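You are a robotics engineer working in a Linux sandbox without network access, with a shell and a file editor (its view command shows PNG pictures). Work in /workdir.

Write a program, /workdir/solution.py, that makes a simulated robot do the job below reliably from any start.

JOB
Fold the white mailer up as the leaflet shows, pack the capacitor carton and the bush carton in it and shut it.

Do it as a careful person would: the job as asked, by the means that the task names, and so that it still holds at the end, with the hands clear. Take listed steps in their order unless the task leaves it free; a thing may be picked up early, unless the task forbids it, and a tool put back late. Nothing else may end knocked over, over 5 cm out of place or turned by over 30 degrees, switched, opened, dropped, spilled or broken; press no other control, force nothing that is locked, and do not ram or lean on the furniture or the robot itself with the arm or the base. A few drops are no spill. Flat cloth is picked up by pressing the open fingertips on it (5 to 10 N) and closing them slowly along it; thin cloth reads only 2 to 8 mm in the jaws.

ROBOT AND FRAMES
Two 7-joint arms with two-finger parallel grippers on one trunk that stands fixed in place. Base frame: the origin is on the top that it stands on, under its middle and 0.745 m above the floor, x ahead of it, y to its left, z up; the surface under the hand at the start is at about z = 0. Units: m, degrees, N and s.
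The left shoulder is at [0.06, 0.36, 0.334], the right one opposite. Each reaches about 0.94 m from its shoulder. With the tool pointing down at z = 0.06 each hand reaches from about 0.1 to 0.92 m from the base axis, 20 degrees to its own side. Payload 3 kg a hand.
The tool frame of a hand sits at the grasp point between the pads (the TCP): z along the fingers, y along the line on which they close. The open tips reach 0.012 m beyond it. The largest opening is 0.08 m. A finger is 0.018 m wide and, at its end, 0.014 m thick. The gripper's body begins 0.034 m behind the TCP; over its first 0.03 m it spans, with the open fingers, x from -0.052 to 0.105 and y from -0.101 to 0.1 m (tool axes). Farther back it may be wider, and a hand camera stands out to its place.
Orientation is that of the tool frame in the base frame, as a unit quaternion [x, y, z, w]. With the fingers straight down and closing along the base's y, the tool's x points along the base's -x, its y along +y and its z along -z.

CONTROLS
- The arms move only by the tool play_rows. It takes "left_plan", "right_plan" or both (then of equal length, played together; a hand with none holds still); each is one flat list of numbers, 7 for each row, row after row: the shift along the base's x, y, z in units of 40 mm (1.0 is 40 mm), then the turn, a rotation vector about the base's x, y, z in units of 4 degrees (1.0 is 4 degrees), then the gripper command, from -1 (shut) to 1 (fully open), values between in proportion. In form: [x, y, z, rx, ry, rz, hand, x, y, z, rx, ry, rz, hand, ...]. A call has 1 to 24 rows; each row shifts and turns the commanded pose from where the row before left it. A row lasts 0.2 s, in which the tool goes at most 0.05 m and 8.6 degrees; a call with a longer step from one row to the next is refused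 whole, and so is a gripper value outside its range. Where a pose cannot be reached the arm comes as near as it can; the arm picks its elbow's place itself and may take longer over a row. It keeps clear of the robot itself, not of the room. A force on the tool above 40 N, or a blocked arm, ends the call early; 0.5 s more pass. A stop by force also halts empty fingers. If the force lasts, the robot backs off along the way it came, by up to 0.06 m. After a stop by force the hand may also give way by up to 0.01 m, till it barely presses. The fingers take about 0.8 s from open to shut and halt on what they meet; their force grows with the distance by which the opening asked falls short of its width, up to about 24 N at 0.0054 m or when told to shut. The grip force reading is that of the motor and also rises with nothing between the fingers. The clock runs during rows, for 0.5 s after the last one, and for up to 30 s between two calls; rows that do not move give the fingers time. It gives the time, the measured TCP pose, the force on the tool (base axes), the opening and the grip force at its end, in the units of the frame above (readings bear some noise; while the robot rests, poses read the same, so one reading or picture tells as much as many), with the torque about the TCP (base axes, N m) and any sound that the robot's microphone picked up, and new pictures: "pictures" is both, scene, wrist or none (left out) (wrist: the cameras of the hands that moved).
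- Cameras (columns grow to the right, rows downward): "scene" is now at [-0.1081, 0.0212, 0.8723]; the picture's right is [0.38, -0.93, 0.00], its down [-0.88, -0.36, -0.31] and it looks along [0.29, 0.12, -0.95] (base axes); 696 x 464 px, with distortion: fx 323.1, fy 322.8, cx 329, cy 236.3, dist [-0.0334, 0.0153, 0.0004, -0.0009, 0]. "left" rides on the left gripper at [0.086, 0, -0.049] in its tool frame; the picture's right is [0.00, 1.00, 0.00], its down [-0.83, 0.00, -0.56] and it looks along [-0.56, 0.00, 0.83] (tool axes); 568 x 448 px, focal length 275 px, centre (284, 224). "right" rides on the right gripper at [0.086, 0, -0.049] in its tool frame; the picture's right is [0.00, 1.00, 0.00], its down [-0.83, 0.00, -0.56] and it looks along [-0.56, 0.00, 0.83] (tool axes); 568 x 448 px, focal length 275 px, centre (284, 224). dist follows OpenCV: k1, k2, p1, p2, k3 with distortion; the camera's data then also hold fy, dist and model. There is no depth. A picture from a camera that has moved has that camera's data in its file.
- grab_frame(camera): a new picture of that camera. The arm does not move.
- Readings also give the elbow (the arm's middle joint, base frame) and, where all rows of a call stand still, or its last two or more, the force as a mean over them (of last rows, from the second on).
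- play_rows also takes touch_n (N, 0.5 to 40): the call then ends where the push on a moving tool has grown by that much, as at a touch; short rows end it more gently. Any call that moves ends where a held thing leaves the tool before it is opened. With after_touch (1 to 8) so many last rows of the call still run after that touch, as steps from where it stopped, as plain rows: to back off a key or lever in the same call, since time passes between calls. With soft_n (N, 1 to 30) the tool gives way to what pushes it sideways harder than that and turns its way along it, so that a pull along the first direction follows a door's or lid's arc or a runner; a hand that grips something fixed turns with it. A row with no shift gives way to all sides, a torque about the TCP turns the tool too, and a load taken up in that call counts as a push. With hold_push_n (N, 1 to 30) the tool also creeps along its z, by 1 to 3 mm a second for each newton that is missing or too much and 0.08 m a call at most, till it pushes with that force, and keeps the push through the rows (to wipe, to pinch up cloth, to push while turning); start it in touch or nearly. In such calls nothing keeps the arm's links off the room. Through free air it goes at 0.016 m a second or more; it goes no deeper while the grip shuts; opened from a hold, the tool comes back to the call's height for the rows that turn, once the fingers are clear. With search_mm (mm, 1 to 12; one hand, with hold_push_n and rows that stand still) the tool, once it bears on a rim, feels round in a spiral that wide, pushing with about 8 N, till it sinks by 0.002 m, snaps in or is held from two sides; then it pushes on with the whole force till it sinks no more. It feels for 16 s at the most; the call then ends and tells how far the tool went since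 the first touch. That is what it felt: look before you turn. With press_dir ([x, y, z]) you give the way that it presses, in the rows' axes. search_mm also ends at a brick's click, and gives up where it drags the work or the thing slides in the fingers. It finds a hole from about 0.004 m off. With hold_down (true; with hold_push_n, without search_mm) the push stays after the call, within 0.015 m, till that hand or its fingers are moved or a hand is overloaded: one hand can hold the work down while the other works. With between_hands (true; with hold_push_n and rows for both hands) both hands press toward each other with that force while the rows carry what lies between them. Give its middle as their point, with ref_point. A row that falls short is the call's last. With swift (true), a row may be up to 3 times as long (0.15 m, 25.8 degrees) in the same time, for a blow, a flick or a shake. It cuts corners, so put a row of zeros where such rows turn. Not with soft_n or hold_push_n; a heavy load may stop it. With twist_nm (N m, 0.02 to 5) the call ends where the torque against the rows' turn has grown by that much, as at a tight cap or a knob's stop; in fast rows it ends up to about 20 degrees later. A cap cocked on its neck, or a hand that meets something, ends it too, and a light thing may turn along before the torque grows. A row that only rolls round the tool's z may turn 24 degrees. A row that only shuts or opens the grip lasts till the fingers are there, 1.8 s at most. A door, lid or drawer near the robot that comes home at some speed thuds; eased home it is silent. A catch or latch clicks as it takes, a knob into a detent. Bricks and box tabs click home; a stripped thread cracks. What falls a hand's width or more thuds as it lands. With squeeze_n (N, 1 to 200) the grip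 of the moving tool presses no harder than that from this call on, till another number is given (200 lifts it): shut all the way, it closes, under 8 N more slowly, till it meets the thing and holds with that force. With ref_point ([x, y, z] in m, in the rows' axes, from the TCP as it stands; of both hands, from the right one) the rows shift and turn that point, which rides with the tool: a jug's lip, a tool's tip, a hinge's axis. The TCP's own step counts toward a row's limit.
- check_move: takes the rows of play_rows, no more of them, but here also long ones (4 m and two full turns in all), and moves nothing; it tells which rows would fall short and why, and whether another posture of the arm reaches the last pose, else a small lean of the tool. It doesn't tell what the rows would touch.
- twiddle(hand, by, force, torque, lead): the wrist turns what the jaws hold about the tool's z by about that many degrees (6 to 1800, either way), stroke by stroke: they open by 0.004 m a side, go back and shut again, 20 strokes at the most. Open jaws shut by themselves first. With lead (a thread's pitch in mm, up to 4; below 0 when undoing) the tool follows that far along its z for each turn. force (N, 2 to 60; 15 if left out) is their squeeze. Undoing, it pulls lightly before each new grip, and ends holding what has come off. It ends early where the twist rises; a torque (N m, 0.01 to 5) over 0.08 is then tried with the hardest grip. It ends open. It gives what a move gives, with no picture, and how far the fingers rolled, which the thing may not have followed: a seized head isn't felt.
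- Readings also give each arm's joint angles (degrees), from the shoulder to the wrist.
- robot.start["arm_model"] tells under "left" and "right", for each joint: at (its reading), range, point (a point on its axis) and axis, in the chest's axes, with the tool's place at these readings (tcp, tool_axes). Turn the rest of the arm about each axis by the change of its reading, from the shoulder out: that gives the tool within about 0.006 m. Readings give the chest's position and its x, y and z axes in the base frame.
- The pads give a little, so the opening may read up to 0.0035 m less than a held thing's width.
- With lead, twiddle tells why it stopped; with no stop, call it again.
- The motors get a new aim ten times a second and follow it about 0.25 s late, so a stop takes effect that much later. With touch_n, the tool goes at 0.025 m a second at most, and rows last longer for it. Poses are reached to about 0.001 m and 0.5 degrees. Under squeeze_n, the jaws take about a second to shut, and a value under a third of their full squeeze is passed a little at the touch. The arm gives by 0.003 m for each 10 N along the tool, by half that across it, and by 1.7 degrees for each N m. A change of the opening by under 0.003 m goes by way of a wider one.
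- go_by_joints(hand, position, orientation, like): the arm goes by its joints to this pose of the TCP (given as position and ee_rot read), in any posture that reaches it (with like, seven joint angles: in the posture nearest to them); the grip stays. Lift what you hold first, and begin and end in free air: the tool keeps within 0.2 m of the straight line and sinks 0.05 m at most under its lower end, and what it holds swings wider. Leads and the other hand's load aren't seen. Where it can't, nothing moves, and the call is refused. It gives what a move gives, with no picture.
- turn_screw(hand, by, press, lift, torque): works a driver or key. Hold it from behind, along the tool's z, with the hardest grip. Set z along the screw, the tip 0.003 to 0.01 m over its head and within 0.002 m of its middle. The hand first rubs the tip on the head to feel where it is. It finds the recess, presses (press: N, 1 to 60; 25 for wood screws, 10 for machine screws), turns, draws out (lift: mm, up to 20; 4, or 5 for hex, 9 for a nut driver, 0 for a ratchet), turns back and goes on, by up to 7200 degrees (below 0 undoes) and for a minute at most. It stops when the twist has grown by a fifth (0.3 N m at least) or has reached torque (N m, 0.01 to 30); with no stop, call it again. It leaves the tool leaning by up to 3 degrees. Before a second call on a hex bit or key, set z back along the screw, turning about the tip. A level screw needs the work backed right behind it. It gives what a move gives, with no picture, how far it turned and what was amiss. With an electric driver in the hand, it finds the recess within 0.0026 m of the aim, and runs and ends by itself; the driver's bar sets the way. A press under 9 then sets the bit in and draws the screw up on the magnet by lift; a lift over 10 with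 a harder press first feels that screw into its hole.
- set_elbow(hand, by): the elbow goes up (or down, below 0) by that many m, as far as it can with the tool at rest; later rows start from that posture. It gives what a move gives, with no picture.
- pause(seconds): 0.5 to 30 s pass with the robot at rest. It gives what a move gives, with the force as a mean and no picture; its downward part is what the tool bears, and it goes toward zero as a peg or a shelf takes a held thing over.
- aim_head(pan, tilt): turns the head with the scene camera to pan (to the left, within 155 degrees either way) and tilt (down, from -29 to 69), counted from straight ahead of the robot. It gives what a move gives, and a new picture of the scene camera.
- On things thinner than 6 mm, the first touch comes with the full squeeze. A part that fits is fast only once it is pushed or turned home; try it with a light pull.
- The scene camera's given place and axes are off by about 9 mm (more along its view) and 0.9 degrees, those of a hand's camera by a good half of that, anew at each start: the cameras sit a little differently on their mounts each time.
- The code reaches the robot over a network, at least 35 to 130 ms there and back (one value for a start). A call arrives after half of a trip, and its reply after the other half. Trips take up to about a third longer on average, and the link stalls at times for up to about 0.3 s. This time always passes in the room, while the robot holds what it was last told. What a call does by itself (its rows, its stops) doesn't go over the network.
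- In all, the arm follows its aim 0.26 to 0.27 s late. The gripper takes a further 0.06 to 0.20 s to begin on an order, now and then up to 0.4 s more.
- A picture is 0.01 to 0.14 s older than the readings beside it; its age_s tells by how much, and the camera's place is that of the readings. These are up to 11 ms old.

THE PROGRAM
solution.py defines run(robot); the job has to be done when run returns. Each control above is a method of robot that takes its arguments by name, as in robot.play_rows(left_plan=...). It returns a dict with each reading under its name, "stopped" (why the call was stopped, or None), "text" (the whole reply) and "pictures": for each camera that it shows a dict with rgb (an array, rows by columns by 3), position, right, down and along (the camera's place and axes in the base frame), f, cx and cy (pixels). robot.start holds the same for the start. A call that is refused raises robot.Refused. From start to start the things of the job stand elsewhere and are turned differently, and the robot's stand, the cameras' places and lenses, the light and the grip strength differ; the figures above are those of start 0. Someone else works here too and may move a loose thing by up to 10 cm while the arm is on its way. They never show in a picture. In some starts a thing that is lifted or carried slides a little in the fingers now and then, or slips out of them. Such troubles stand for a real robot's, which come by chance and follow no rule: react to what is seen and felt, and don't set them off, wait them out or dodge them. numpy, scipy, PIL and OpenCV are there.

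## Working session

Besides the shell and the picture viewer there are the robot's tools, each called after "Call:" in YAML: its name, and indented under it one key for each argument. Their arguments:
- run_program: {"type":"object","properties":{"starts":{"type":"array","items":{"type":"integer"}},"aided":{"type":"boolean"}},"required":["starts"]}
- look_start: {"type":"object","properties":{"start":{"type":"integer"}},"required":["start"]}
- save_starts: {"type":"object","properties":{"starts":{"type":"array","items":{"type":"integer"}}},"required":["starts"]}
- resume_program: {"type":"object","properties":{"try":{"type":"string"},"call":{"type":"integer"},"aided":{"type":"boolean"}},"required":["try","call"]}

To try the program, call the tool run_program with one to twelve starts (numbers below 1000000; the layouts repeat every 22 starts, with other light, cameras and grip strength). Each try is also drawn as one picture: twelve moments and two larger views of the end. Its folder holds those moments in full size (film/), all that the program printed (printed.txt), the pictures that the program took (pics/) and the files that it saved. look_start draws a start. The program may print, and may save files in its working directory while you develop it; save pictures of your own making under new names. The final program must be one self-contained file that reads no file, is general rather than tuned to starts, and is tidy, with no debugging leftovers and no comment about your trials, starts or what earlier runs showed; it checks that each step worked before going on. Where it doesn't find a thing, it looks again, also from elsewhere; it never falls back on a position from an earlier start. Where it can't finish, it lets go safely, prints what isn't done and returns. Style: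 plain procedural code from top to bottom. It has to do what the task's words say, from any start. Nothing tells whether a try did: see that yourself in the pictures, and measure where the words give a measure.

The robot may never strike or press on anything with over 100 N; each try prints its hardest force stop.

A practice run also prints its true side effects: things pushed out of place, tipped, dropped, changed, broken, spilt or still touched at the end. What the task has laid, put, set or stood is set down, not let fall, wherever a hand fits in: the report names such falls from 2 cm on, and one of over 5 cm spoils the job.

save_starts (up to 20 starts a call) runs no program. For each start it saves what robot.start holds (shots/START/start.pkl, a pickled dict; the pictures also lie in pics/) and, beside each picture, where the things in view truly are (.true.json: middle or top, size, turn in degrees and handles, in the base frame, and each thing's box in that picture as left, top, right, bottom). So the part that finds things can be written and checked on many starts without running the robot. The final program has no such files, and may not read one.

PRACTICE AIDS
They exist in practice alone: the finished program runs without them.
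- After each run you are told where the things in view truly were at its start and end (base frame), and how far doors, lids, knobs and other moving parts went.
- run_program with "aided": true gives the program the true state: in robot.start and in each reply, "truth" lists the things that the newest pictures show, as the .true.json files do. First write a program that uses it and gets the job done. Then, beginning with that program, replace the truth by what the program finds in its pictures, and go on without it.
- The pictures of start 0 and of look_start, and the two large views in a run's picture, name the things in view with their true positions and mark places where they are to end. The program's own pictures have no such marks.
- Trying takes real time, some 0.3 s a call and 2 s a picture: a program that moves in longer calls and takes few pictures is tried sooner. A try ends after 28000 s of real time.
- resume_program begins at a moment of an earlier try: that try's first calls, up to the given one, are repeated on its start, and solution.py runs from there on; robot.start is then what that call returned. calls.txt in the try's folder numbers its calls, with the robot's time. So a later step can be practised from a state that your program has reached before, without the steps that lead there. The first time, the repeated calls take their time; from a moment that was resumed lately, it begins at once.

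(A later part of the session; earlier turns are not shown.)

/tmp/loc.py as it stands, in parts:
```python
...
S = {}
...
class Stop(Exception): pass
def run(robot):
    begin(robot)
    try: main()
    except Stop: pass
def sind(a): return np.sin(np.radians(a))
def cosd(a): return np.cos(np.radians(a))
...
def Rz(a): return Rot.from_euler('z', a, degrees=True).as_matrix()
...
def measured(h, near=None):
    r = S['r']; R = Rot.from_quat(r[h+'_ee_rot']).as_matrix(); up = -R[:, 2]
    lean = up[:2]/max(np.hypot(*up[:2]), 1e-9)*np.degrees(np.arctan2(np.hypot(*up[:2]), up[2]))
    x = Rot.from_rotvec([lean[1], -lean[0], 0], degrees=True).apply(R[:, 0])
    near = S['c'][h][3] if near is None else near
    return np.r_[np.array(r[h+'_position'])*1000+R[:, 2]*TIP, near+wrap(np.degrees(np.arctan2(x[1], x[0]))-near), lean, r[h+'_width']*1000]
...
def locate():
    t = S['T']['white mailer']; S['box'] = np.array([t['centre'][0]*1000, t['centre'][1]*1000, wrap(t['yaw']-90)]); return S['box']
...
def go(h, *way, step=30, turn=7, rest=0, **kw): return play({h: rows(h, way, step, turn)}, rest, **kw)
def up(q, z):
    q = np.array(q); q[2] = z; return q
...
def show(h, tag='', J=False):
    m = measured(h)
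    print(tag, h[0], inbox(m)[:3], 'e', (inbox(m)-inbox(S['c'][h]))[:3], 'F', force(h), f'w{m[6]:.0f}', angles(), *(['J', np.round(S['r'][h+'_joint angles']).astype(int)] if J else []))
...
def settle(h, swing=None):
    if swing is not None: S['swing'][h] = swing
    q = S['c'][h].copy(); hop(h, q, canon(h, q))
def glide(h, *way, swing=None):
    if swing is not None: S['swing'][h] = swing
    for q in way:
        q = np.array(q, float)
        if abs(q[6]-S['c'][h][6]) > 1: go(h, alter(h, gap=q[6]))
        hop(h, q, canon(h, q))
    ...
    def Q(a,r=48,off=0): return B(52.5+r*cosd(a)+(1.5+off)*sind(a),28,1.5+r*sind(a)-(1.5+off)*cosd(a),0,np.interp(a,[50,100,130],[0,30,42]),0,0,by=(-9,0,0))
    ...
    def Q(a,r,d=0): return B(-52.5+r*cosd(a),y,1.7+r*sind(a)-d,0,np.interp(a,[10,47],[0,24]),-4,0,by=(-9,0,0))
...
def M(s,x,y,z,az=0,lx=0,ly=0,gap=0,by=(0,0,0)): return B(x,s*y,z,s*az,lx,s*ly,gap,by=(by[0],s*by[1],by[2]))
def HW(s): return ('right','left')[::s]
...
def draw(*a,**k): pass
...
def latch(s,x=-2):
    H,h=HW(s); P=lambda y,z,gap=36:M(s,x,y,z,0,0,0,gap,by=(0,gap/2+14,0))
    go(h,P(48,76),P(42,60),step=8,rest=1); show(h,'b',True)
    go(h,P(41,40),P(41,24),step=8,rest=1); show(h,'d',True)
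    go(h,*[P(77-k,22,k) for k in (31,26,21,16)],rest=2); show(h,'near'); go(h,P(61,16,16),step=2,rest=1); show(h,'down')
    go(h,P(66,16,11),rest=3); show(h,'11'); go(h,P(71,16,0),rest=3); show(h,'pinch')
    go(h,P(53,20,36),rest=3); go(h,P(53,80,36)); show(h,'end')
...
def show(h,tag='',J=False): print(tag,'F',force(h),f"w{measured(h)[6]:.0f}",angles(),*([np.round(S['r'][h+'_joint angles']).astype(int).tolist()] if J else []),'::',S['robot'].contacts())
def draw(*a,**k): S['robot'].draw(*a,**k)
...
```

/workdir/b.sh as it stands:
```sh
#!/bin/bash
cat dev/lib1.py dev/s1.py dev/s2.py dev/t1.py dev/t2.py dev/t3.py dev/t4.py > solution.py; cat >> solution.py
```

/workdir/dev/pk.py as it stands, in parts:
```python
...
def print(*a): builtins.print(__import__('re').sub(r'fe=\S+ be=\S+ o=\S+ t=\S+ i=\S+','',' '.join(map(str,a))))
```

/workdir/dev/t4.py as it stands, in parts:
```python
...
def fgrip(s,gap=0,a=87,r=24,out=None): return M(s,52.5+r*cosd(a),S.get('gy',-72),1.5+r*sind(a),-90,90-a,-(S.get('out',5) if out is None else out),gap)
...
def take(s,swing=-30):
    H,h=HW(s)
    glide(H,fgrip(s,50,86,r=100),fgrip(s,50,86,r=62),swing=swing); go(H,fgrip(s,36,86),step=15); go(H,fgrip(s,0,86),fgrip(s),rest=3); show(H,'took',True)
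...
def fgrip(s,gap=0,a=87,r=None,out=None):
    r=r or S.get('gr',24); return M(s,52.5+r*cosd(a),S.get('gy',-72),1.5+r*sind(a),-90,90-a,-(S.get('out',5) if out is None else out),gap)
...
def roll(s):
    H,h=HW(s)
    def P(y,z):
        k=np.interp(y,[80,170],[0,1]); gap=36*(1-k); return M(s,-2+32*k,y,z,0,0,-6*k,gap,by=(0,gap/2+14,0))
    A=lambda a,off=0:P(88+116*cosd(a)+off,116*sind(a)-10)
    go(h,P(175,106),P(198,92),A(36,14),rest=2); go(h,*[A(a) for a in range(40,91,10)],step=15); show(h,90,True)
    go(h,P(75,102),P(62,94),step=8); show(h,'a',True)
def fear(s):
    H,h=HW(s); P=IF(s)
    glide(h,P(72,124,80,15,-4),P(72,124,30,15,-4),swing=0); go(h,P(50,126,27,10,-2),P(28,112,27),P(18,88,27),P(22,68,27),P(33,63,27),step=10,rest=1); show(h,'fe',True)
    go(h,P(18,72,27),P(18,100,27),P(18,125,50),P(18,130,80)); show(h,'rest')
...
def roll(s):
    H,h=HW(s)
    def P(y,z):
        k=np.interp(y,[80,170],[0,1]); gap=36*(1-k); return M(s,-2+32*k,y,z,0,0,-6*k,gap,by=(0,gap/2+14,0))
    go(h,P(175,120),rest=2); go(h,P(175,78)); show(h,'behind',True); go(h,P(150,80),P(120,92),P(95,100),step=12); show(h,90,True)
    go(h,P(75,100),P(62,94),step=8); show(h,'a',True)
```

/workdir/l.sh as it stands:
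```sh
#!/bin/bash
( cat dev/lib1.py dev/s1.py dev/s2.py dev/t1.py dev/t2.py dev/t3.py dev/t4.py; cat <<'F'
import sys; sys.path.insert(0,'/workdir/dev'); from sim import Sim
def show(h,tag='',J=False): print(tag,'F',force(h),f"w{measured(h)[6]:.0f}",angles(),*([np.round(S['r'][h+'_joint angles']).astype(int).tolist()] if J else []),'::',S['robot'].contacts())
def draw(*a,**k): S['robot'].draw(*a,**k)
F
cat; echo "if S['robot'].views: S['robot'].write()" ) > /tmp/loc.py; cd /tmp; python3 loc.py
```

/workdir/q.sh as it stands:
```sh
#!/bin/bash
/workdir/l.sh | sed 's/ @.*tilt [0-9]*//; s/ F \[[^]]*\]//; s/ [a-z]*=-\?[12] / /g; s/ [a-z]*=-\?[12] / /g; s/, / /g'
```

```bash
cd /workdir; cat >> dev/t4.py <<'E'
def bear(s):
    H,h=HW(s); P=lambda x,y,z,az,lx,ly,gap:M(s,x,y,z,az,lx,ly,gap,by=(0,-gap/2,0))
    glide(h,P(-50,150,75,60,10,10,80),P(-82,146,27,60,12,20,80),P(-82,120,27,60,12,20,80),swing=-10); show(h,'behind',True)
    go(h,P(-66,121,27,60,12,20,80),P(-45,121,27,45,14,14,80),P(-27,108,27,25,14,12,60),P(-21,88,27,5,12,12,36),step=10,rest=1); show(h,'be',True)
    go(h,P(-19,112,27,5,14,8,20),P(-20,140,27,8,16,0,0),rest=2); show(h,'rest'); bear2(s)
def bear2(s):
    H,h=HW(s); Q=lambda x,y,gap=80,lx=20,z=28,az=8:M(s,x,y,z,az,lx,0,gap,by=(0,gap/2+14,0))
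    go(h,Q(-26,134,0,16),Q(-24,116,10,16),Q(-14,100,40,16),Q(-10,84,70,16),Q(-13,66),step=10,rest=1); show(h,'120',True)
    go(h,Q(-22,55),Q(-32,49,lx=22),step=6,rest=1); show(h,'150',True); draw('150')
    go(h,Q(-20,57),Q(-10,72),Q(-4,100,60,12),Q(0,125,20,5,75),step=15); show(h,'rest',True)
def strip(s):
    H,h=HW(s)
    P=lambda y,z,gap=80,ly=4:M(s,30,y,z,0,0,ly,gap,by=(0,-gap/2,0))
    go(h,P(220,40),P(220,6)); go(h,P(220,0.3),step=1.2,rest=1); show(h,'by')
    go(h,P(212,0.6),step=1.5); y=212
    A=lambda a,r,dz=0,gap=80:P(88+r*cosd(a),1+r*sind(a)-dz,gap)
    d=[float(v) for v in Rz(S['box'][2])@[0,-s,0]]
    go(h,*[A(a,y-88-a/8) for a in (0,0,0,0,0,0,.5,1,2,3,4,5,6,7,8,9,10,12,14,16,18,20,22,24)],hold_push_n=5.5,press_dir=d); show(h,24,True)
    S['c'][h][:6]=measured(h)[:6]
    go(h,P(188,54),P(174,55),P(162,53),P(155,51),step=5,rest=1); show(h,'curl',True)
    go(h,*[P(155,51,g) for g in range(70,-1,-10)],rest=2); show(h,'grip',True)
    def G(o,lean,gap=0): return M(s,88+59.5*cosd(o)+np.interp(o,[0,90],[3,-2])+48*sind(lean),30*0+0,0) if 0 else M(s,30,88+59.5*cosd(o)+np.interp(o,[0,90],[3,0])+48*sind(lean),1.5+59.5*sind(o)+47*cosd(lean),0,0,lean,gap)
    go(h,*[G(o,6-o*.6) for o in (8,14,20,26,32)],rest=1); show(h,32,True)
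    go(h,*[G(o,-14) for o in (40,50,60)],rest=1); show(h,60,True)
    go(h,G(70,-12),G(82,-8),rest=1); show(h,82,True)
    go(h,G(70,-6),G(60,0),G(48,4),rest=1); go(h,G(48,4,30),rest=2); show(h,'open'); go(h,up(G(48,4,30),125)); show(h,'rest')
E
cat /tmp/pk.py; ./q.sh <<'E'
NAMES=[('F','front wall'),('B','back wall'),('lid','lid'),('fe','right front ear'),('be','right back ear'),('o','right outer wall'),('t','right wall top'),('i','right inner wall'),('w','right lid wing')]
def main():
    s=1; H,h=HW(s); S['gy']=-64; take(s); fear(s); bear(s)
run(Sim((248,-76,0),{'front wall':140,'back wall':156}))
E
```

```text
pk={'front wall':158,'back wall':158}; pk.update({k+n:170.5 for k in ('left ','right ') for n in ('front ear','back ear','outer wall','wall top','inner wall')})
def boxed(at,**more):
    r=Sim(at,{**pk,**{k.replace('_',' '):v for k,v in more.items()}})
    for i,j in enumerate(r.J):
        if any(w in j.name for w in ('outer','top','inner')): r.m.dof_frictionloss[j.dofadr[0]]=50; r.m.dof_armature[j.dofadr[0]]=1
    begin(r)
import builtins
def print(*a): builtins.print(__import__('re').sub(r'fe=\S+ be=\S+ o=\S+ t=\S+ i=\S+','',' '.join(map(str,a))))
took w3 F=87 B=80 [3 15 26 165 -32 1 -30] :: R.fin-/front:0.5 !Rleaf:4 !~r:5
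fe w80 F=87 B=81 fe=157 [55 16 1 155 -2 8 -123] :: L.fin+/+frontear:3.1 L.tip+/+frontear:0.7 !Lpole:-37 !~l:2 !Lshirt:11 !gap27L.bodyR.block
rest w80 F=87 B=81 fe=89 :: L.fin+/+frontear:1.4 !gap27L.bodyR.block
behind w80 F=87 B=76 fe=89 [7 28 38 164 -29 -13 -51] :: L.block/+wing:0.6 !Lpole:6 !~l:6
be w36 F=87 B=84 fe=87 be=84 [-4 34 48 152 -53 10 -83] :: L.block/+wing:0.4 L.body/+wing:1.3 L.fin+/+frontear:1.9 L.tip+/+frontear:1.2 L.tip-/+backear:1.5 !Lpole:-10 !gap11L.bodyR.block
rest w-0 F=87 B=84 fe=87 be=37 :: L.tip+/+backear:0.5 L.tip-/+backear:1.3 !Lpole:-5 !gap13L.bodyR.block
120 w80 F=87 B=84 fe=87 be=118 [-18 37 59 152 -40 30 -93] :: L.fin+/+backear:1.4 L.tip+/+backear:1.4 !Lpole:-7
150 w80 F=87 B=76 fe=87 be=151 [-15 40 60 151 -39 31 -91] :: L.tip+/+backear:1.2 !Lpole:-14 !gap27L.bodyR.block
rest w20 F=87 B=77 fe=74 be=86 [-35 18 79 162 -40 23 -90] :: L.fin+/+frontear:0.3 L.tip+/+backear:1.3 !Lpole:-10 !gap27L.bodyR.block
```

```bash
cd /workdir; ./b.sh <<'E'
NAMES=[('F','front wall'),('B','back wall'),('fe','left front ear'),('be','left back ear'),('o','left outer wall'),('t','left wall top'),('i','left inner wall')]
def main():
    s=-1; H,h=HW(s); S['gy']=-64; S['c'][h][6]=80; locate(); go(H,S['c'][H]-[0,0,2,0,0,0,0]); fear(s); bear(s); go(H,fgrip(s,a=85)-[0,0,1,0,0,0,0])
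    strip(s); roll(s); latch(s)
E
```

```text
(no output)
```

Call:
resume_program:
  try: "085_start0"
  call: 175
  aided: true

```text
start 0: the program ran to its end; ended at 449 s after 50 calls; force stops 0; side effects: spares mailer front is still touched; picture: runs/109_start0/film.png
truly, at the start (base frame, m): white mailer middle [0.19, -0.055, 0.002], turned 111.0 degrees; capacitor carton middle [0.035, 0.228, 0.009], turned -47.0 degrees; white mailer inside top [0.187, -0.057, 0.003], turned 111.0 degrees; bush carton middle [0.17, 0.215, 0.009], turned -129.0 degrees; mailer leaflet middle [0.495, -0.199, 0.133], turned -80.0 degrees; yellow t-shirt middle [0.311, 0.308, 0.032], its own corners (two of the hem, then the upper outer ends) [[0.29, 0.365, 0.001], [0.337, 0.315, 0.001], [0.301, 0.202, 0.004], [0.275, 0.28, 0.001]], the middle of its top edge [0.278, 0.293, 0.059], 18% lying open; switch base leaflet middle [0.579, 0.662, 0.468], turned -90.0 degrees; green shorts middle [0.601, 0.264, 0.031], its own corners (two of the hem, then the upper outer ends) [[0.638, 0.233, 0.001], [0.675, 0.33, 0.002], [0.484, 0.33, 0.002], [0.559, 0.211, 0.002]], the middle of its top edge [0.5, 0.178, 0.001], 22% lying open; white mailer left front ear middle [0.304, -0.127, 0.002], turned to -0.0 degrees (shut 90.0, open 0.0); white mailer front wall middle [0.267, -0.026, 0.002], turned to 0.0 degrees (shut 90.0, open 0.0); white mailer right front ear middle [0.227, 0.075, 0.002], turned to -0.0 degrees (shut 90.0, open 0.0); white mailer left outer wall middle [0.233, -0.165, 0.002], turned to -0.0 degrees (shut 90.0, open 0.0); white mailer left wall top middle [0.245, -0.196, 0.002], turned to 0.0 degrees (shut 90.0, open 0.0); white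 mailer left inner wall middle [0.256, -0.226, 0.002], turned to 0.0 degrees (shut 90.0, open 0.0)
truly, at the end (base frame, m): white mailer middle [0.224, 0.009, 0.002], turned 102.0 degrees; capacitor carton middle [0.035, 0.228, 0.009], turned -47.0 degrees; white mailer inside top [0.22, 0.008, 0.004], turned 102.0 degrees; bush carton middle [0.17, 0.215, 0.009], turned -129.0 degrees; white mailer right front ear middle [0.238, 0.099, 0.033], turned to 89.4 degrees (shut 90.0, open 0.0); white mailer right inner wall middle [0.207, 0.088, 0.034], turned to 101.1 degrees (shut 90.0, open 0.0); white mailer right outer wall middle [0.205, 0.095, 0.032], turned to 89.6 degrees (shut 90.0, open 0.0); white mailer right wall top middle [0.206, 0.092, 0.062], turned to 78.0 degrees (shut 90.0, open 0.0); white mailer front wall middle [0.278, 0.02, 0.032], turned to 83.9 degrees (shut 90.0, open 0.0); white mailer left back ear middle [0.209, -0.09, 0.032], turned to 69.3 degrees (shut 90.0, open 0.0); white mailer left front ear middle [0.278, -0.078, 0.033], turned to 61.4 degrees (shut 90.0, open 0.0); white mailer left lid wing middle [0.176, -0.102, 0.11], turned to -1.3 degrees (shut 90.0, open 0.0); white mailer right back ear middle [0.173, 0.085, 0.033], turned to 89.4 degrees (shut 90.0, open 0.0); white mailer left outer wall middle [0.248, -0.107, 0.002], turned to 0.3 degrees (shut 90.0, open 0.0); white mailer lid middle [0.156, -0.006, 0.11], turned to -0.8 degrees (shut 90.0, open 0.0); white mailer left wall top middle [0.255, -0.139, 0.002], turned to 0.6 degrees (shut 90.0, open 0.0)
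truly, parts that move: white mailer left front ear turns from 90 (shut) to 0 (open) degrees: -0 at the start, -0 to 159.3 on the way, 61.4 at the end; white mailer front wall turns from 90 (shut) to 0 (open) degrees: 0 at the start, 0 to 86.9 on the way, 83.9 at the end; white mailer right front ear turns from 90 (shut) to 0 (open) degrees: -0 at the start, -0 to 89.4 on the way, 89.4 at the end; white mailer left outer wall turns from 90 (shut) to 0 (open) degrees: -0 at the start, -0 to 0.7 on the way, 0.3 at the end; white mailer left wall top turns from 90 (shut) to 0 (open) degrees: 0 at the start, -0.3 to 1.2 on the way, 0.6 at the end; white mailer left inner wall turns from 90 (shut) to 0 (open) degrees: 0 at the start, 0 to 1.2 on the way, 0.5 at the end; white mailer right inner wall turns from 90 (shut) to 0 (open) degrees: 101.2 at the start, 101.1 to 101.2 on the way, 101.1 at the end; white mailer right outer wall turns from 90 (shut) to 0 (open) degrees: 89.6 at the start, 89.6 to 89.6 on the way, 89.6 at the end
.7 -0.2] w80 F=84 B=82 fe=97 be=80 @[224.   9.   2.] 12 tilt 1 J [ -14    9   49  168  -34    6 -124]
curl r [  30.  -113.9   54.3] e [-0.   1.2  0.5] F [-0.8  0.5  0.2] w80 F=84 B=82 fe=82 be=80 @[224.   9.   2.] 12 tilt 1 J [  -8   11   47  165  -35    7 -119]
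grip r [  30.3 -155.4   51.8] e [ 0.3 -0.4  0.8] F [ 0.  -0.  -0.3] w0 F=84 B=82 fe=61 be=80 @[224.   9.   2.] 12 tilt 0 J [ -16    9   48  169  -35    5 -126]
32 r [  29.7 -129.    79.9] e [-0.3  0.4  1.1] F [-0.4 -0.   0.1] w0 F=84 B=82 fe=61 be=80 @[224.   9.   2.] 12 tilt 0 J [ -18    1   68  161  -24   29 -120]
60 r [  29.8 -107.2   99.4] e [-0.2 -0.1  0.7] F [-0.5 -0.5  1. ] w0 F=84 B=82 fe=61 be=80 @[224.   9.   2.] 12 tilt 0 J [ -13   -5   69  159  -10   32 -127]
82 r [ 29.7 -90.8 108.6] e [-0.3 -0.9  1.7] F [-0.2 -0.3 -0.6] w0 F=84 B=82 fe=61 be=80 @[224.   9.   2.] 12 tilt 0 J [  -6   -8   64  160    2   29 -137]
open r [  29.4 -134.1   93.9] e [-0.6 -1.5  1.3] F [ 0.1  0.1 -0.2] w30 F=84 B=82 fe=61 be=80 @[224.   9.   2.] 12 tilt 0
rest r [  29.7 -134.1  127.2] e [-0.3 -1.5  2.2] F [-0.1  0.5  0.7] w30 F=84 B=82 fe=61 be=80 @[224.   9.   2.] 12 tilt 0
behind r [  29.5 -188.3   81.8] e [-0.5  0.6  2.3] F [0.6 0.3 0.2] w0 F=84 B=82 fe=61 be=80 @[224.   9.   2.] 12 tilt 1 J [ -10  -10   58  171   11   17 -156]
90 r [   2.9 -124.3  101.9] e [-0.5 -0.3  1.4] F [ 0.1  0.1 -0.2] w30 F=84 B=82 fe=61 be=80 @[224.   9.   2.] 12 tilt 1 J [   8  -14   53  170   29   22 -159]
a r [ -2.5 -94.4  94. ] e [-0.5 -0.4  0. ] F [-0.2  0.1 -0.7] w36 F=84 B=82 fe=61 be=80 @[224.   9.   2.] 12 tilt 1 J [   6   -9   58  168   25   18 -152]
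b r [ -3.2 -73.3  60.8] e [-1.2  0.7  0.8] F [ 0.4  1.  -0.4] w36 F=84 B=82 fe=61 be=80 @[224.   9.   2.] 12 tilt 1 J [  -1    9   51  164  -32   13 -110]
d r [ -2.4 -72.7  24.6] e [-0.4  0.3  0.6] F [ 1.6 -0.3  1.2] w36 F=84 B=83 fe=61 be=75 @[223.   9.   2.] 12 tilt 0 J [ 16  18  30 158 -57  10 -91]
near r [ -2.1 -82.3  22.9] e [-0.1  0.7  0.9] F [ 0.5 -0.2  0.4] w16 F=84 B=83 fe=61 be=74 @[223.   9.   2.] 11 tilt 0
down r [ -2.4 -82.7  17.1] e [-0.4  0.3  1.1] F [1.2 0.4 1.5] w16 F=84 B=84 fe=61 be=73 @[223.   9.   2.] 11 tilt 0
11 r [ -2.2 -84.3  16.4] e [-0.2  1.2  0.4] F [ 1.2 -0.5  0.7] w11 F=84 B=84 fe=61 be=74 @[223.   9.   2.] 11 tilt 0
pinch r [ -1.9 -84.3  16.6] e [0.1 0.7 0.6] F [ 2.  -0.2  0.7] w0 F=84 B=84 fe=61 be=82 @[222.   9.   2.] 11 tilt 0
end r [ -2.4 -83.7  79.5] e [-0.4  1.3 -0.5] F [-0.8 -0.7  1.1] w36 F=84 B=82 fe=61 be=69 @[224.   9.   2.] 12 tilt 1
```

```bash
cd /workdir; head -16 runs/109*/printed.txt | cut -c1-200
```

```text
fe r [  32.4 -110.1   28. ] e [-0.6 -0.1  1. ] F [-1.  -0.4 -0.2] w80 F=87 B=82 fe=159 be=62 o=1 t=1 i=1 @[225.  10.   2.] 12 tilt 0 J [  43   13    4  163  -14    5 -130]
rest r [  18.9 -178.1   79.9] e [ 0.9 -1.1 -0.1] F [-0.7  1.   0.6] w80 F=87 B=82 fe=81 be=62 t=1 i=1 @[225.  10.   2.] 12 tilt 0
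   hop refused it found no way there; nothing moved
behind r [ -47.  -100.    27.1] e [ 0.4 -0.1  0.4] F [0.2 1.2 2.3] w80 F=86 B=82 fe=101 be=61 @[223.  11.   2.] 11 tilt 0 J [-17  28  50 172 -22  -6 -80]
be r [-19.2 -71.   31.2] e [-0.2 -0.6  0.9] F [ 0.3 -0.2 -0.2] w36 F=87 B=82 fe=82 be=86 @[225.  10.   2.] 12 tilt 0 J [ -17   29   53  161  -46   10 -107]
   !! ['stopped in row 6 (right hand): the held thing left the tool; the commanded pose is now the measured one']
rest r [ -21.1 -140.1   28.9] e [0. 0. 0.] F [-0.2 -0.7  0.1] w0 F=86 B=82 fe=82 be=48 @[225.   9.   2.] 12 tilt 0
120 r [ -19.6 -119.1   30. ] e [ 0.5  0.3 -0.6] F [-0.3 -0.9  0.9] w80 F=86 B=82 fe=82 be=122 @[225.   9.   2.] 12 tilt 0 J [ -26   30   61  159  -37   31 -112]
150 r [ -37.7 -101.8   30.7] e [ 1.3  0.7 -0.1] F [ 0.9 -0.7 -0.3] w80 F=86 B=82 fe=82 be=156 @[224.   9.   2.] 12 tilt 0 J [ -24   32   62  159  -36   31 -110]
rest r [  -3.3 -149.6   75.6] e [ 0.1 -0.9  0.4] F [0.3 0.4 0.3] w20 F=86 B=82 fe=71 be=80 @[225.   9.   2.] 12 tilt 0 J [ -63   16   98  170  -39   22 -111]
by r [  29.4 -179.4    5.1] e [-0.6  0.7  2. ] F [-0.2 -1.2  2. ] w80 F=85 B=82 fe=70 be=80 @[224.   9.   2.] 12 tilt 0
   resync right [-5.  18.8  0.5]
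24 r [  29.  -139.3   53.5] e [0. 0. 0.] F [ 0.5 -0.7 -0.2] w80 F=84 B=82 fe=97 be=80 @[224.   9.   2.] 12 tilt 1 J [ -14    9   49  168  -34    6 -124]
curl r [  30.  -113.9   54.3] e [-0.   1.2  0.5] F [-0.8  0.5  0.2] w80 F=84 B=82 fe=82 be=80 @[224.   9.   2.] 12 tilt 1 J [  -8   11   47  165  -35    7 -119]
grip r [  30.3 -155.4   51.8] e [ 0.3 -0.4  0.8] F [ 0.  -0.  -0.3] w0 F=84 B=82 fe=61 be=80 @[224.   9.   2.] 12 tilt 0 J [ -16    9   48  169  -35    5 -126]
32 r [  29.7 -129.    79.9] e [-0.3  0.4  1.1] F [-0.4 -0.   0.1] w0 F=84 B=82 fe=61 be=80 @[224.   9.   2.] 12 tilt 0 J [ -18    1   68  161  -24   29 -120]
```

```bash
cd /workdir; python3 - <<'E'
import re
for r in ('108','109'):
    T=open(f'runs/{r}_start0/texts.txt').read().split('====')
    for i,t in enumerate(T):
        m=re.search(r'right_position: \[([^\]]*)\]',t)
        if m and float(m.group(1).split(',')[2])<0.03 or 'push' in t or 'crept' in t: print(r,i,[l for l in t.strip().split('\n') if l.startswith(('right_pos','right_ee','right_ft','right_mean','time','right_wrist')) or not re.match(r'(left|right|chest|head)',l)])
E
```

```text
108 4 ['time_s: 377.4', 'right_position: [0.2929, -0.1604, 0.0211]', 'right_ee_rot: [0.994, 0.105, -0.005, -0.034]', 'right_ft_force: [-0.4, -0.1, 0.0]', 'right_wrist_torque: [-0.01, -0.02, 0.01]']
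108 5 ['time_s: 379.1', 'right_position: [0.2916, -0.1602, 0.0167]', 'right_ee_rot: [0.994, 0.105, -0.005, -0.034]', 'right_ft_force: [0.3, 0.1, 0.1]', 'right_wrist_torque: [0.02, -0.03, 0.0]']
108 6 ['time_s: 380.9', 'right_position: [0.2899, -0.1537, 0.016]', 'right_ee_rot: [0.994, 0.104, -0.005, -0.034]', 'right_ft_force: [0.9, -5.3, 1.8]', 'right_wrist_torque: [0.02, -0.05, 0.02]']
108 22 ['time_s: 412.5', 'right_position: [0.2406, -0.0709, 0.0292]', 'right_ee_rot: [0.995, 0.104, 0.001, -0.002]', 'right_ft_force: [0.0, -0.2, 1.7]', 'right_wrist_torque: [0.01, -0.04, -0.01]']
108 23 ['time_s: 413.9', 'right_position: [0.2415, -0.0734, 0.0293]', 'right_ee_rot: [0.995, 0.104, 0.002, -0.002]', 'right_ft_force: [0.2, -0.7, 1.0]', 'right_mean force: [-0.51, -0.32, 0.94]', 'right_wrist_torque: [0.01, -0.05, 0.04]']
108 24 ['time_s: 415.4', 'right_position: [0.2411, -0.0725, 0.0291]', 'right_ee_rot: [0.995, 0.104, 0.002, 0.0]', 'right_ft_force: [-0.4, 0.0, -0.1]', 'right_mean force: [-0.25, -0.21, -0.03]', 'right_wrist_torque: [-0.17, -0.06, -0.1]']
109 10 ['time_s: 407.3', 'right_position: [0.2916, -0.1592, 0.0211]', 'right_ee_rot: [0.994, 0.105, -0.006, -0.036]', 'right_ft_force: [-0.6, 1.1, -0.3]', 'right_wrist_torque: [0.0, 0.02, -0.01]']
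109 11 ['time_s: 409.1', 'right_position: [0.2913, -0.1603, 0.0174]', 'right_ee_rot: [0.994, 0.104, -0.005, -0.04]', 'right_ft_force: [0.0, -1.2, 2.0]', 'right_wrist_torque: [0.3, 0.04, 0.0]']
109 12 ['time_s: 410.8', 'right_position: [0.2897, -0.1552, 0.0173]', 'right_ee_rot: [0.994, 0.104, -0.005, -0.039]', 'right_ft_force: [0.7, -4.4, 2.4]', 'right_wrist_torque: [0.34, 0.05, -0.01]']
109 29 ['time_s: 442.6', 'right_position: [0.2398, -0.0714, 0.0294]', 'right_ee_rot: [0.994, 0.105, 0.002, -0.001]', 'right_ft_force: [1.1, 0.6, 1.5]', 'right_wrist_torque: [-0.01, -0.02, 0.03]']
109 30 ['time_s: 444.0', 'right_position: [0.2403, -0.0729, 0.0287]', 'right_ee_rot: [0.994, 0.106, 0.002, 0.0]', 'right_ft_force: [1.8, -0.4, 0.5]', 'right_mean force: [1.25, -0.25, 0.73]', 'right_wrist_torque: [-0.01, 0.03, 0.02]']
109 31 ['time_s: 445.5', 'right_position: [0.2406, -0.0729, 0.0289]', 'right_ee_rot: [0.994, 0.106, 0.003, 0.0]', 'right_ft_force: [1.3, 0.3, 1.2]', 'right_mean force: [2.04, 0.19, 0.71]', 'right_wrist_torque: [0.01, -0.04, 0.04]']
```

```bash
cd /workdir; cat >> dev/t4.py <<'E'
def bear(s):
    H,h=HW(s); P=lambda x,y,z,az,lx,ly,gap:M(s,x,y,z,az,lx,ly,gap,by=(0,-gap/2,0))
    glide(h,P(-50,150,75,60,10,10,80),P(-82,146,27,60,12,20,80),P(-82,120,27,60,12,20,80),swing=-10); show(h,'behind',True)
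    go(h,P(-66,121,27,60,12,20,80),P(-45,121,27,45,14,14,80),P(-27,108,27,25,14,12,60),P(-21,88,27,5,12,12,36),step=10,rest=1); show(h,'be',True)
    go(h,P(-17,100,27,5,12,10,36),P(-14,116,32,5,12,8,36),P(-14,125,64,5,12,4,36),P(-22,152,64,8,16,0,6),step=15); show(h,'rest'); bear2(s)
def bear2(s):
    H,h=HW(s); Q=lambda x,y,gap=80,lx=20,z=28,az=8:M(s,x,y,z,az,lx,0,gap,by=(0,gap/2+14,0))
    go(h,Q(-26,134,6,16),Q(-24,116,12,16),Q(-14,100,40,16),Q(-12,84,70,16),Q(-14,66),step=10,rest=1); show(h,'120',True)
    go(h,Q(-22,55),Q(-32,49,lx=22),step=6,rest=1); show(h,'150',True); draw('150')
    go(h,Q(-22,60),Q(-16,76,70,16),Q(-14,100,50,14),Q(-5,120,30,8,70),step=15); settle(h,10); show(h,'rest',True)
def strip(s):
    H,h=HW(s)
    P=lambda y,z,gap=80,az=-9,x=30:M(s,x,y,z,az,1,4.5,gap,by=(9,-gap/2,0))
    go(h,P(220,50),P(220,6)); go(h,P(220,-0.5),step=1.2,rest=1); show(h,'by'); print(S['r'][h+'_wrist_torque'])
    go(h,P(211,0.3),step=1.5); y=211; show(h,'on'); print(S['r'][h+'_wrist_torque'])
    A=lambda a,r,dz=0,gap=80:P(88+r*cosd(a),0.6+r*sind(a)-dz,gap)
    d=[float(v) for v in Rz(S['box'][2])@[0,-s,0]]
    go(h,*[A(a,y-88-a/8) for a in (0,0,0,0,0,0,.5,1,2,3,4,5,6,7,8,9,10,12,14,16,18,20,22,24)],hold_push_n=5.5,press_dir=d); show(h,24,True)
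    S['c'][h][:6]=measured(h)[:6]
    go(h,P(188,54,66,-6,33),P(174,55,50,-3,36),P(162,53,38,0,36),P(155,51,30,0,36),step=5,rest=1); show(h,'curl',True)
    go(h,*[P(155,51,g,0,36) for g in (20,10,0)],rest=2); show(h,'grip',True)
    def G(o,lean,gap=0): return M(s,27,88+59.5*cosd(o)+np.interp(o,[0,90],[3,0])+48*sind(lean),1.5+59.5*sind(o)+47*cosd(lean),0,0,lean,gap)
    go(h,*[G(o,6-o*.6) for o in (8,14,20,26,32)],rest=1); show(h,32,True)
    go(h,*[G(o,-14) for o in (40,50,60)],rest=1); show(h,60,True)
    go(h,G(70,-12),G(82,-8),rest=1); show(h,82,True)
    go(h,G(70,-6),G(60,0),G(48,4),rest=1); go(h,G(48,4,30),rest=2); show(h,'open'); go(h,up(G(48,4,30),125)); show(h,'rest')
E
./b.sh <<'E'
NAMES=[('F','front wall'),('B','back wall'),('fe','left front ear'),('be','left back ear'),('o','left outer wall'),('t','left wall top'),('i','left inner wall')]
def main():
    s=-1; H,h=HW(s); S['gy']=-64; S['c'][h][6]=80; locate(); go(H,S['c'][H]-[0,0,2,0,0,0,0]); fear(s); bear(s); go(H,fgrip(s,a=85)-[0,0,1,0,0,0,0])
    strip(s); roll(s); latch(s)
E
```

```text
(no output)
```

Call:
resume_program:
  try: "085_start0"
  call: 175
  aided: true

```text
start 0: the program ran to its end; ended at 453 s after 55 calls; force stops 6, the hardest at 53 N; side effects: spares mailer front is still touched; spares mailer left inner is still touched; picture: runs/110_start0/film.png
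truly, at the start (base frame, m): white mailer middle [0.19, -0.055, 0.002], turned 111.0 degrees; capacitor carton middle [0.035, 0.228, 0.009], turned -47.0 degrees; white mailer inside top [0.187, -0.057, 0.003], turned 111.0 degrees; bush carton middle [0.17, 0.215, 0.009], turned -129.0 degrees; mailer leaflet middle [0.495, -0.199, 0.133], turned -80.0 degrees; yellow t-shirt middle [0.311, 0.308, 0.032], its own corners (two of the hem, then the upper outer ends) [[0.29, 0.365, 0.001], [0.337, 0.315, 0.001], [0.301, 0.202, 0.004], [0.275, 0.28, 0.001]], the middle of its top edge [0.278, 0.293, 0.059], 18% lying open; switch base leaflet middle [0.579, 0.662, 0.468], turned -90.0 degrees; green shorts middle [0.601, 0.264, 0.031], its own corners (two of the hem, then the upper outer ends) [[0.638, 0.233, 0.001], [0.675, 0.33, 0.002], [0.484, 0.33, 0.002], [0.559, 0.211, 0.002]], the middle of its top edge [0.5, 0.178, 0.001], 22% lying open; white mailer left front ear middle [0.304, -0.127, 0.002], turned to -0.0 degrees (shut 90.0, open 0.0); white mailer front wall middle [0.267, -0.026, 0.002], turned to 0.0 degrees (shut 90.0, open 0.0); white mailer right front ear middle [0.227, 0.075, 0.002], turned to -0.0 degrees (shut 90.0, open 0.0); white mailer left outer wall middle [0.233, -0.165, 0.002], turned to -0.0 degrees (shut 90.0, open 0.0); white mailer left wall top middle [0.245, -0.196, 0.002], turned to 0.0 degrees (shut 90.0, open 0.0); white mailer left inner wall middle [0.256, -0.226, 0.002], turned to 0.0 degrees (shut 90.0, open 0.0)
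truly, at the end (base frame, m): white mailer middle [0.224, 0.011, 0.002], turned 102.0 degrees; capacitor carton middle [0.035, 0.228, 0.009], turned -47.0 degrees; bush carton middle [0.17, 0.215, 0.009], turned -129.0 degrees; white mailer left inner wall middle [0.239, -0.062, 0.071], turned to 12.4 degrees (shut 90.0, open 0.0); white mailer right front ear middle [0.238, 0.101, 0.032], turned to 89.4 degrees (shut 90.0, open 0.0); white mailer left wall top middle [0.246, -0.092, 0.059], turned to 77.4 degrees (shut 90.0, open 0.0); white mailer right inner wall middle [0.208, 0.091, 0.033], turned to 101.1 degrees (shut 90.0, open 0.0); white mailer right outer wall middle [0.206, 0.098, 0.031], turned to 89.6 degrees (shut 90.0, open 0.0); white mailer left outer wall middle [0.244, -0.085, 0.03], turned to 70.5 degrees (shut 90.0, open 0.0); white mailer right wall top middle [0.207, 0.094, 0.061], turned to 78.0 degrees (shut 90.0, open 0.0); white mailer front wall middle [0.278, 0.022, 0.031], turned to 85.0 degrees (shut 90.0, open 0.0); white mailer left back ear middle [0.21, -0.081, 0.032], turned to 85.6 degrees (shut 90.0, open 0.0); white mailer left front ear middle [0.273, -0.067, 0.032], turned to 86.2 degrees (shut 90.0, open 0.0); white mailer left lid wing middle [0.179, -0.099, 0.111], turned to -1.4 degrees (shut 90.0, open 0.0); white mailer right back ear middle [0.175, 0.088, 0.032], turned to 89.4 degrees (shut 90.0, open 0.0); white mailer lid middle [0.159, -0.002, 0.111], turned to -1.1 degrees (shut 90.0, open 0.0)
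truly, parts that move: white mailer left front ear turns from 90 (shut) to 0 (open) degrees: -0 at the start, -0 to 158.7 on the way, 86.2 at the end; white mailer front wall turns from 90 (shut) to 0 (open) degrees: 0 at the start, 0 to 86.9 on the way, 85 at the end; white mailer right front ear turns from 90 (shut) to 0 (open) degrees: -0 at the start, -0 to 89.4 on the way, 89.4 at the end; white mailer left outer wall turns from 90 (shut) to 0 (open) degrees: -0 at the start, -0 to 90.2 on the way, 70.5 at the end; white mailer left wall top turns from 90 (shut) to 0 (open) degrees: 0 at the start, 0 to 89.1 on the way, 77.4 at the end; white mailer left inner wall turns from 90 (shut) to 0 (open) degrees: 0 at the start, 0 to 18.6 on the way, 12.4 at the end; white mailer right inner wall turns from 90 (shut) to 0 (open) degrees: 101.2 at the start, 101.1 to 101.2 on the way, 101.1 at the end; white mailer right outer wall turns from 90 (shut) to 0 (open) degrees: 89.6 at the start, 89.6 to 89.6 on the way, 89.6 at the end
 30.8 -185.6   79.5] e [0.8 3.3 0. ] F [-0.1  0.7 -0.8] w0 F=85 B=82 fe=81 be=79 o=37 t=32 i=8 @[225.  10.   2.] 12 tilt 0 J [  39   -5    0  170  -18   18 -136]
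90 r [   3.2 -123.5  101.8] e [-0.1  0.5  1.3] F [ 1.5 -0.3  0.9] w30 F=85 B=82 fe=85 be=84 o=63 t=43 i=10 @[224.  10.   2.] 12 tilt 0 J [  50  -10    2  171   -1   19 -139]
a r [ -3.8 -93.5  94.9] e [-1.8  0.5  0.9] F [ 0.6 -0.5  0.8] w36 F=85 fe=87 be=86 o=76 t=53 i=13 @[224.  10.   2.] 12 tilt 0 J [  53   -6    4  168    2   17 -137]
b r [ -2.3 -72.8  62.4] e [-0.3  1.2  2.4] F [-1.4 -1.2  6.5] w36 F=85 B=82 fe=88 be=88 o=83 t=86 i=13 @[225.  10.   2.] 12 tilt 0 J [  54    4    5  165   -1   11 -132]
   !! ['stopped in row 4 (right hand): the force on the tool passed its limit at 53 N (the readings are from after the stop); the commanded pose is now the measured one']
d r [ -1.7 -71.7  62.1] e [0. 0. 0.] F [ 1.  -0.7  3.9] w36 F=85 B=82 fe=88 be=88 o=82 t=88 i=11 @[225.  10.   2.] 12 tilt 0 J [  54    4    4  164   -3   12 -130]
   !! ['stopped in row 2 (right hand): the force on the tool passed its limit at 41 N (the readings are from after the stop); the commanded pose is now the measured one']
near r [ -1.4 -71.7  61.3] e [0. 0. 0.] F [ 0.6 -0.5  1.8] w50 F=85 B=82 fe=88 be=88 o=84 t=85 i=14 @[225.  10.   2.] 12 tilt 0
   !! ['stopped in row 9 (right hand): the force on the tool passed its limit at 43 N (the readings are from after the stop); the commanded pose is now the measured one']
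down r [ -0.7 -71.9  62.5] e [0. 0. 0.] F [-0.8 -0.4  5.8] w16 F=85 B=83 fe=90 be=90 o=90 t=82 i=10 @[224.  11.   2.] 12 tilt 0
   !! ['stopped in row 2 (right hand): the force on the tool passed its limit at 40 N (the readings are from after the stop); the commanded pose is now the measured one']
11 r [ -0.8 -71.   62.5] e [0. 0. 0.] F [-1.1  1.5  7.5] w11 F=85 B=83 fe=90 be=89 o=90 t=83 i=10 @[224.  11.   2.] 12 tilt 0
   !! ['stopped in row 2 (right hand): the force on the tool passed its limit at 40 N (the readings are from after the stop); the commanded pose is now the measured one']
pinch r [ -0.6 -70.8  62.3] e [0. 0. 0.] F [ 0.9 -0.7  5.5] w18 F=85 B=83 fe=88 be=88 o=82 t=88 i=12 @[224.  11.   2.] 12 tilt 0
   !! ['stopped in row 2 (right hand): the force on the tool passed its limit at 45 N (the readings are from after the stop); the commanded pose is now the measured one']
end r [ -2.1 -86.   79. ] e [-0.1 -1.  -1. ] F [-0.2  0.4  0.7] w36 F=85 fe=86 be=86 o=70 t=77 i=12 @[224.  11.   2.] 12 tilt 0
```

```bash
cd /workdir; head -12 runs/110*/printed.txt | cut -c1-200
```

```text
fe r [  32.2 -110.6   27.3] e [-0.8 -0.6  0.3] F [-0.5 -0.1 -0.4] w80 F=87 B=82 fe=159 be=62 o=1 t=1 i=1 @[225.  10.   2.] 12 tilt 0 J [  45   13    3  163  -10    4 -134]
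rest r [  18.3 -178.7   80.6] e [ 0.3 -1.7  0.6] F [ 1.1  1.1 -1. ] w80 F=87 B=82 fe=81 be=62 t=1 i=1 @[225.  10.   2.] 12 tilt 0
   hop refused it found no way there; nothing moved
behind r [ -47.4 -100.3   27. ] e [-0.  -0.4  0.3] F [1.6 2.1 0.8] w80 F=86 B=82 fe=100 be=62 t=1 i=1 @[224.  10.   2.] 11 tilt 0 J [-17  27  50 172 -22  -6 -79]
be r [-18.9 -70.8  31.2] e [ 0.2 -0.3  0.9] F [ 0.5 -0.2 -0.1] w36 F=87 B=82 fe=82 be=87 t=1 @[225.  10.   2.] 12 tilt 0 J [ -16   29   52  162  -45   10 -108]
rest r [ -22.6 -148.9   65.4] e [-1.   0.1  1.5] F [-0.2 -0.2  0.6] w6 F=87 B=82 fe=81 be=62 t=1 i=1 @[225.  10.   2.] 12 tilt 0
120 r [ -20.2 -120.1   30.1] e [ 0.8 -0.6 -0.4] F [ 0.2 -1.4 -0.8] w79 F=87 B=82 fe=81 be=121 t=1 i=1 @[225.  10.   2.] 12 tilt 0 J [ -27   30   61  159  -38   30 -112]
150 r [ -37.7 -102.5   31.2] e [ 1.3 -0.   0.4] F [ 1.1 -0.   0.1] w79 F=87 B=82 fe=81 be=155 t=1 i=1 @[224.  10.   2.] 12 tilt 0 J [ -24   32   62  159  -36   31 -109]
rest r [  -8.6 -149.    71. ] e [ 0.4 -0.3  0.5] F [-0.2 -0.7  0. ] w30 F=87 B=82 fe=81 be=79 t=1 i=1 @[225.  10.   2.] 12 tilt 0 J [  62   -4  -12  170   12   20 -146]
by r [  15.1 -182.     4.1] e [0.3 0.  1.4] F [-0.4  0.7  3.3] w80 F=85 B=82 fe=81 be=79 t=1 i=1 @[224.  10.   2.] 12 tilt 0
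[-0.09, -0.09, -0.03]
   !! ['the right forearm leant on something, up to 5 N']
```

```bash
cd /workdir; sed -n 12,25p runs/110*/printed.txt | cut -c1-200; grep -n "" runs/110*/calls.txt | sed -n '200,232p' | cut -c1-80
```

```text
   !! ['the right forearm leant on something, up to 5 N']
on r [  14.3 -174.1    4.2] e [-0.6 -1.1  0.7] F [-1.  -2.4  2.3] w80 F=85 B=82 fe=81 be=79 t=1 i=1 @[223.  12.   2.] 11 tilt 0
[-0.21, -0.06, -0.1]
   !! ['the right forearm leant on something, up to 8 N']
24 r [  14.6 -162.2   52.7] e [-0.3 -2.5  0.1] F [ 0.6 -1.6  0.7] w80 F=85 B=82 fe=81 be=79 o=15 t=10 i=9 @[223.  11.   2.] 11 tilt 0 J [  32    3   20  171   37    5 -186]
curl r [  27.4 -139.8   53.7] e [0.4 0.2 1.4] F [-0.6 -2.3  1.1] w31 F=85 B=82 fe=81 be=79 o=6 t=60 i=19 @[225.  10.   2.] 12 tilt 0 J [  34    5   17  168   28    6 -169]
grip r [  27.4 -154.3   52.1] e [0.4 0.7 1. ] F [-0.3  1.9  0.5] w3 F=85 B=82 fe=81 be=79 o=5 t=62 i=18 @[225.   9.   2.] 12 tilt 0 J [  32    5   19  169   32    6 -174]
32 r [  26.4 -129.2   80.1] e [-0.6  0.3  1.3] F [ 0.5 -0.4 -1. ] w2 F=85 B=82 fe=81 be=79 o=32 t=56 i=14 @[224.  10.   2.] 12 tilt 1 J [  46    0    5  162  -22   28 -121]
60 r [  27.1 -106.1  100.1] e [0.1 1.1 1.4] F [ 0.7 -1.6 -1.2] w2 F=85 B=82 fe=84 be=83 o=61 t=35 i=7 @[225.  10.   2.] 12 tilt 1 J [  48   -2    7  159  -18   34 -121]
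82 r [ 27.1 -90.7 107.6] e [ 0.1 -0.9  0.7] F [-0.1 -1.3 -2.1] w2 F=85 B=82 fe=88 be=88 o=81 t=17 @[225.  10.   3.] 12 tilt 1 J [  48   -4    7  160  -11   30 -127]
open r [  28.5 -132.1   93.7] e [1.5 0.5 1.1] F [-0.2 -0.  -0.2] w30 F=85 B=82 fe=82 be=79 o=40 t=32 i=8 @[225.   9.   2.] 12 tilt 0
rest r [  28.3 -132.2  125.3] e [1.3 0.3 0.3] F [-0.5  0.5  0.3] w29 F=85 B=82 fe=82 be=79 o=37 t=32 i=8 @[225.   9.   2.] 12 tilt 0
behind r [  30.8 -185.6   79.5] e [0.8 3.3 0. ] F [-0.1  0.7 -0.8] w0 F=85 B=82 fe=81 be=79 o=37 t=32 i=8 @[225.  10.   2.] 12 tilt 0 J [  39   -5    0  170  -18   18 -136]
90 r [   3.2 -123.5  101.8] e [-0.1  0.5  1.3] F [ 1.5 -0.3  0.9] w30 F=85 B=82 fe=85 be=84 o=63 t=43 i=10 @[224.  10.   2.] 12 tilt 0 J [  50  -10    2  171   -1   19 -139]
200:200 406.0 s go_by_joints
201:201 408.2 s go_by_joints
202:202 409.9 s go_by_joints
203:203 411.3 s go_by_joints
204:204 412.7 s go_by_joints
205:205 413.4 s play_rows
206:206 415.4 s play_rows
207:207 417.4 s play_rows
208:208 419.3 s play_rows
209:209 424.7 s play_rows
210:210 426.9 s play_rows
211:211 428.4 s play_rows
212:212 430.2 s play_rows
213:213 431.6 s play_rows
214:214 432.7 s play_rows
215:215 434.1 s play_rows
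216:216 435.6 s play_rows
217:217 436.6 s play_rows
218:218 437.9 s play_rows
219:219 438.9 s play_rows
220:220 440.9 s play_rows
221:221 443.0 s play_rows
222:222 444.9 s play_rows
223:223 446.1 s play_rows
224:224 447.0 s play_rows
225:225 449.2 s play_rows
226:226 450.1 s play_rows
227:227 450.9 s play_rows
228:228 451.8 s play_rows
229:229 452.5 s play_rows
```

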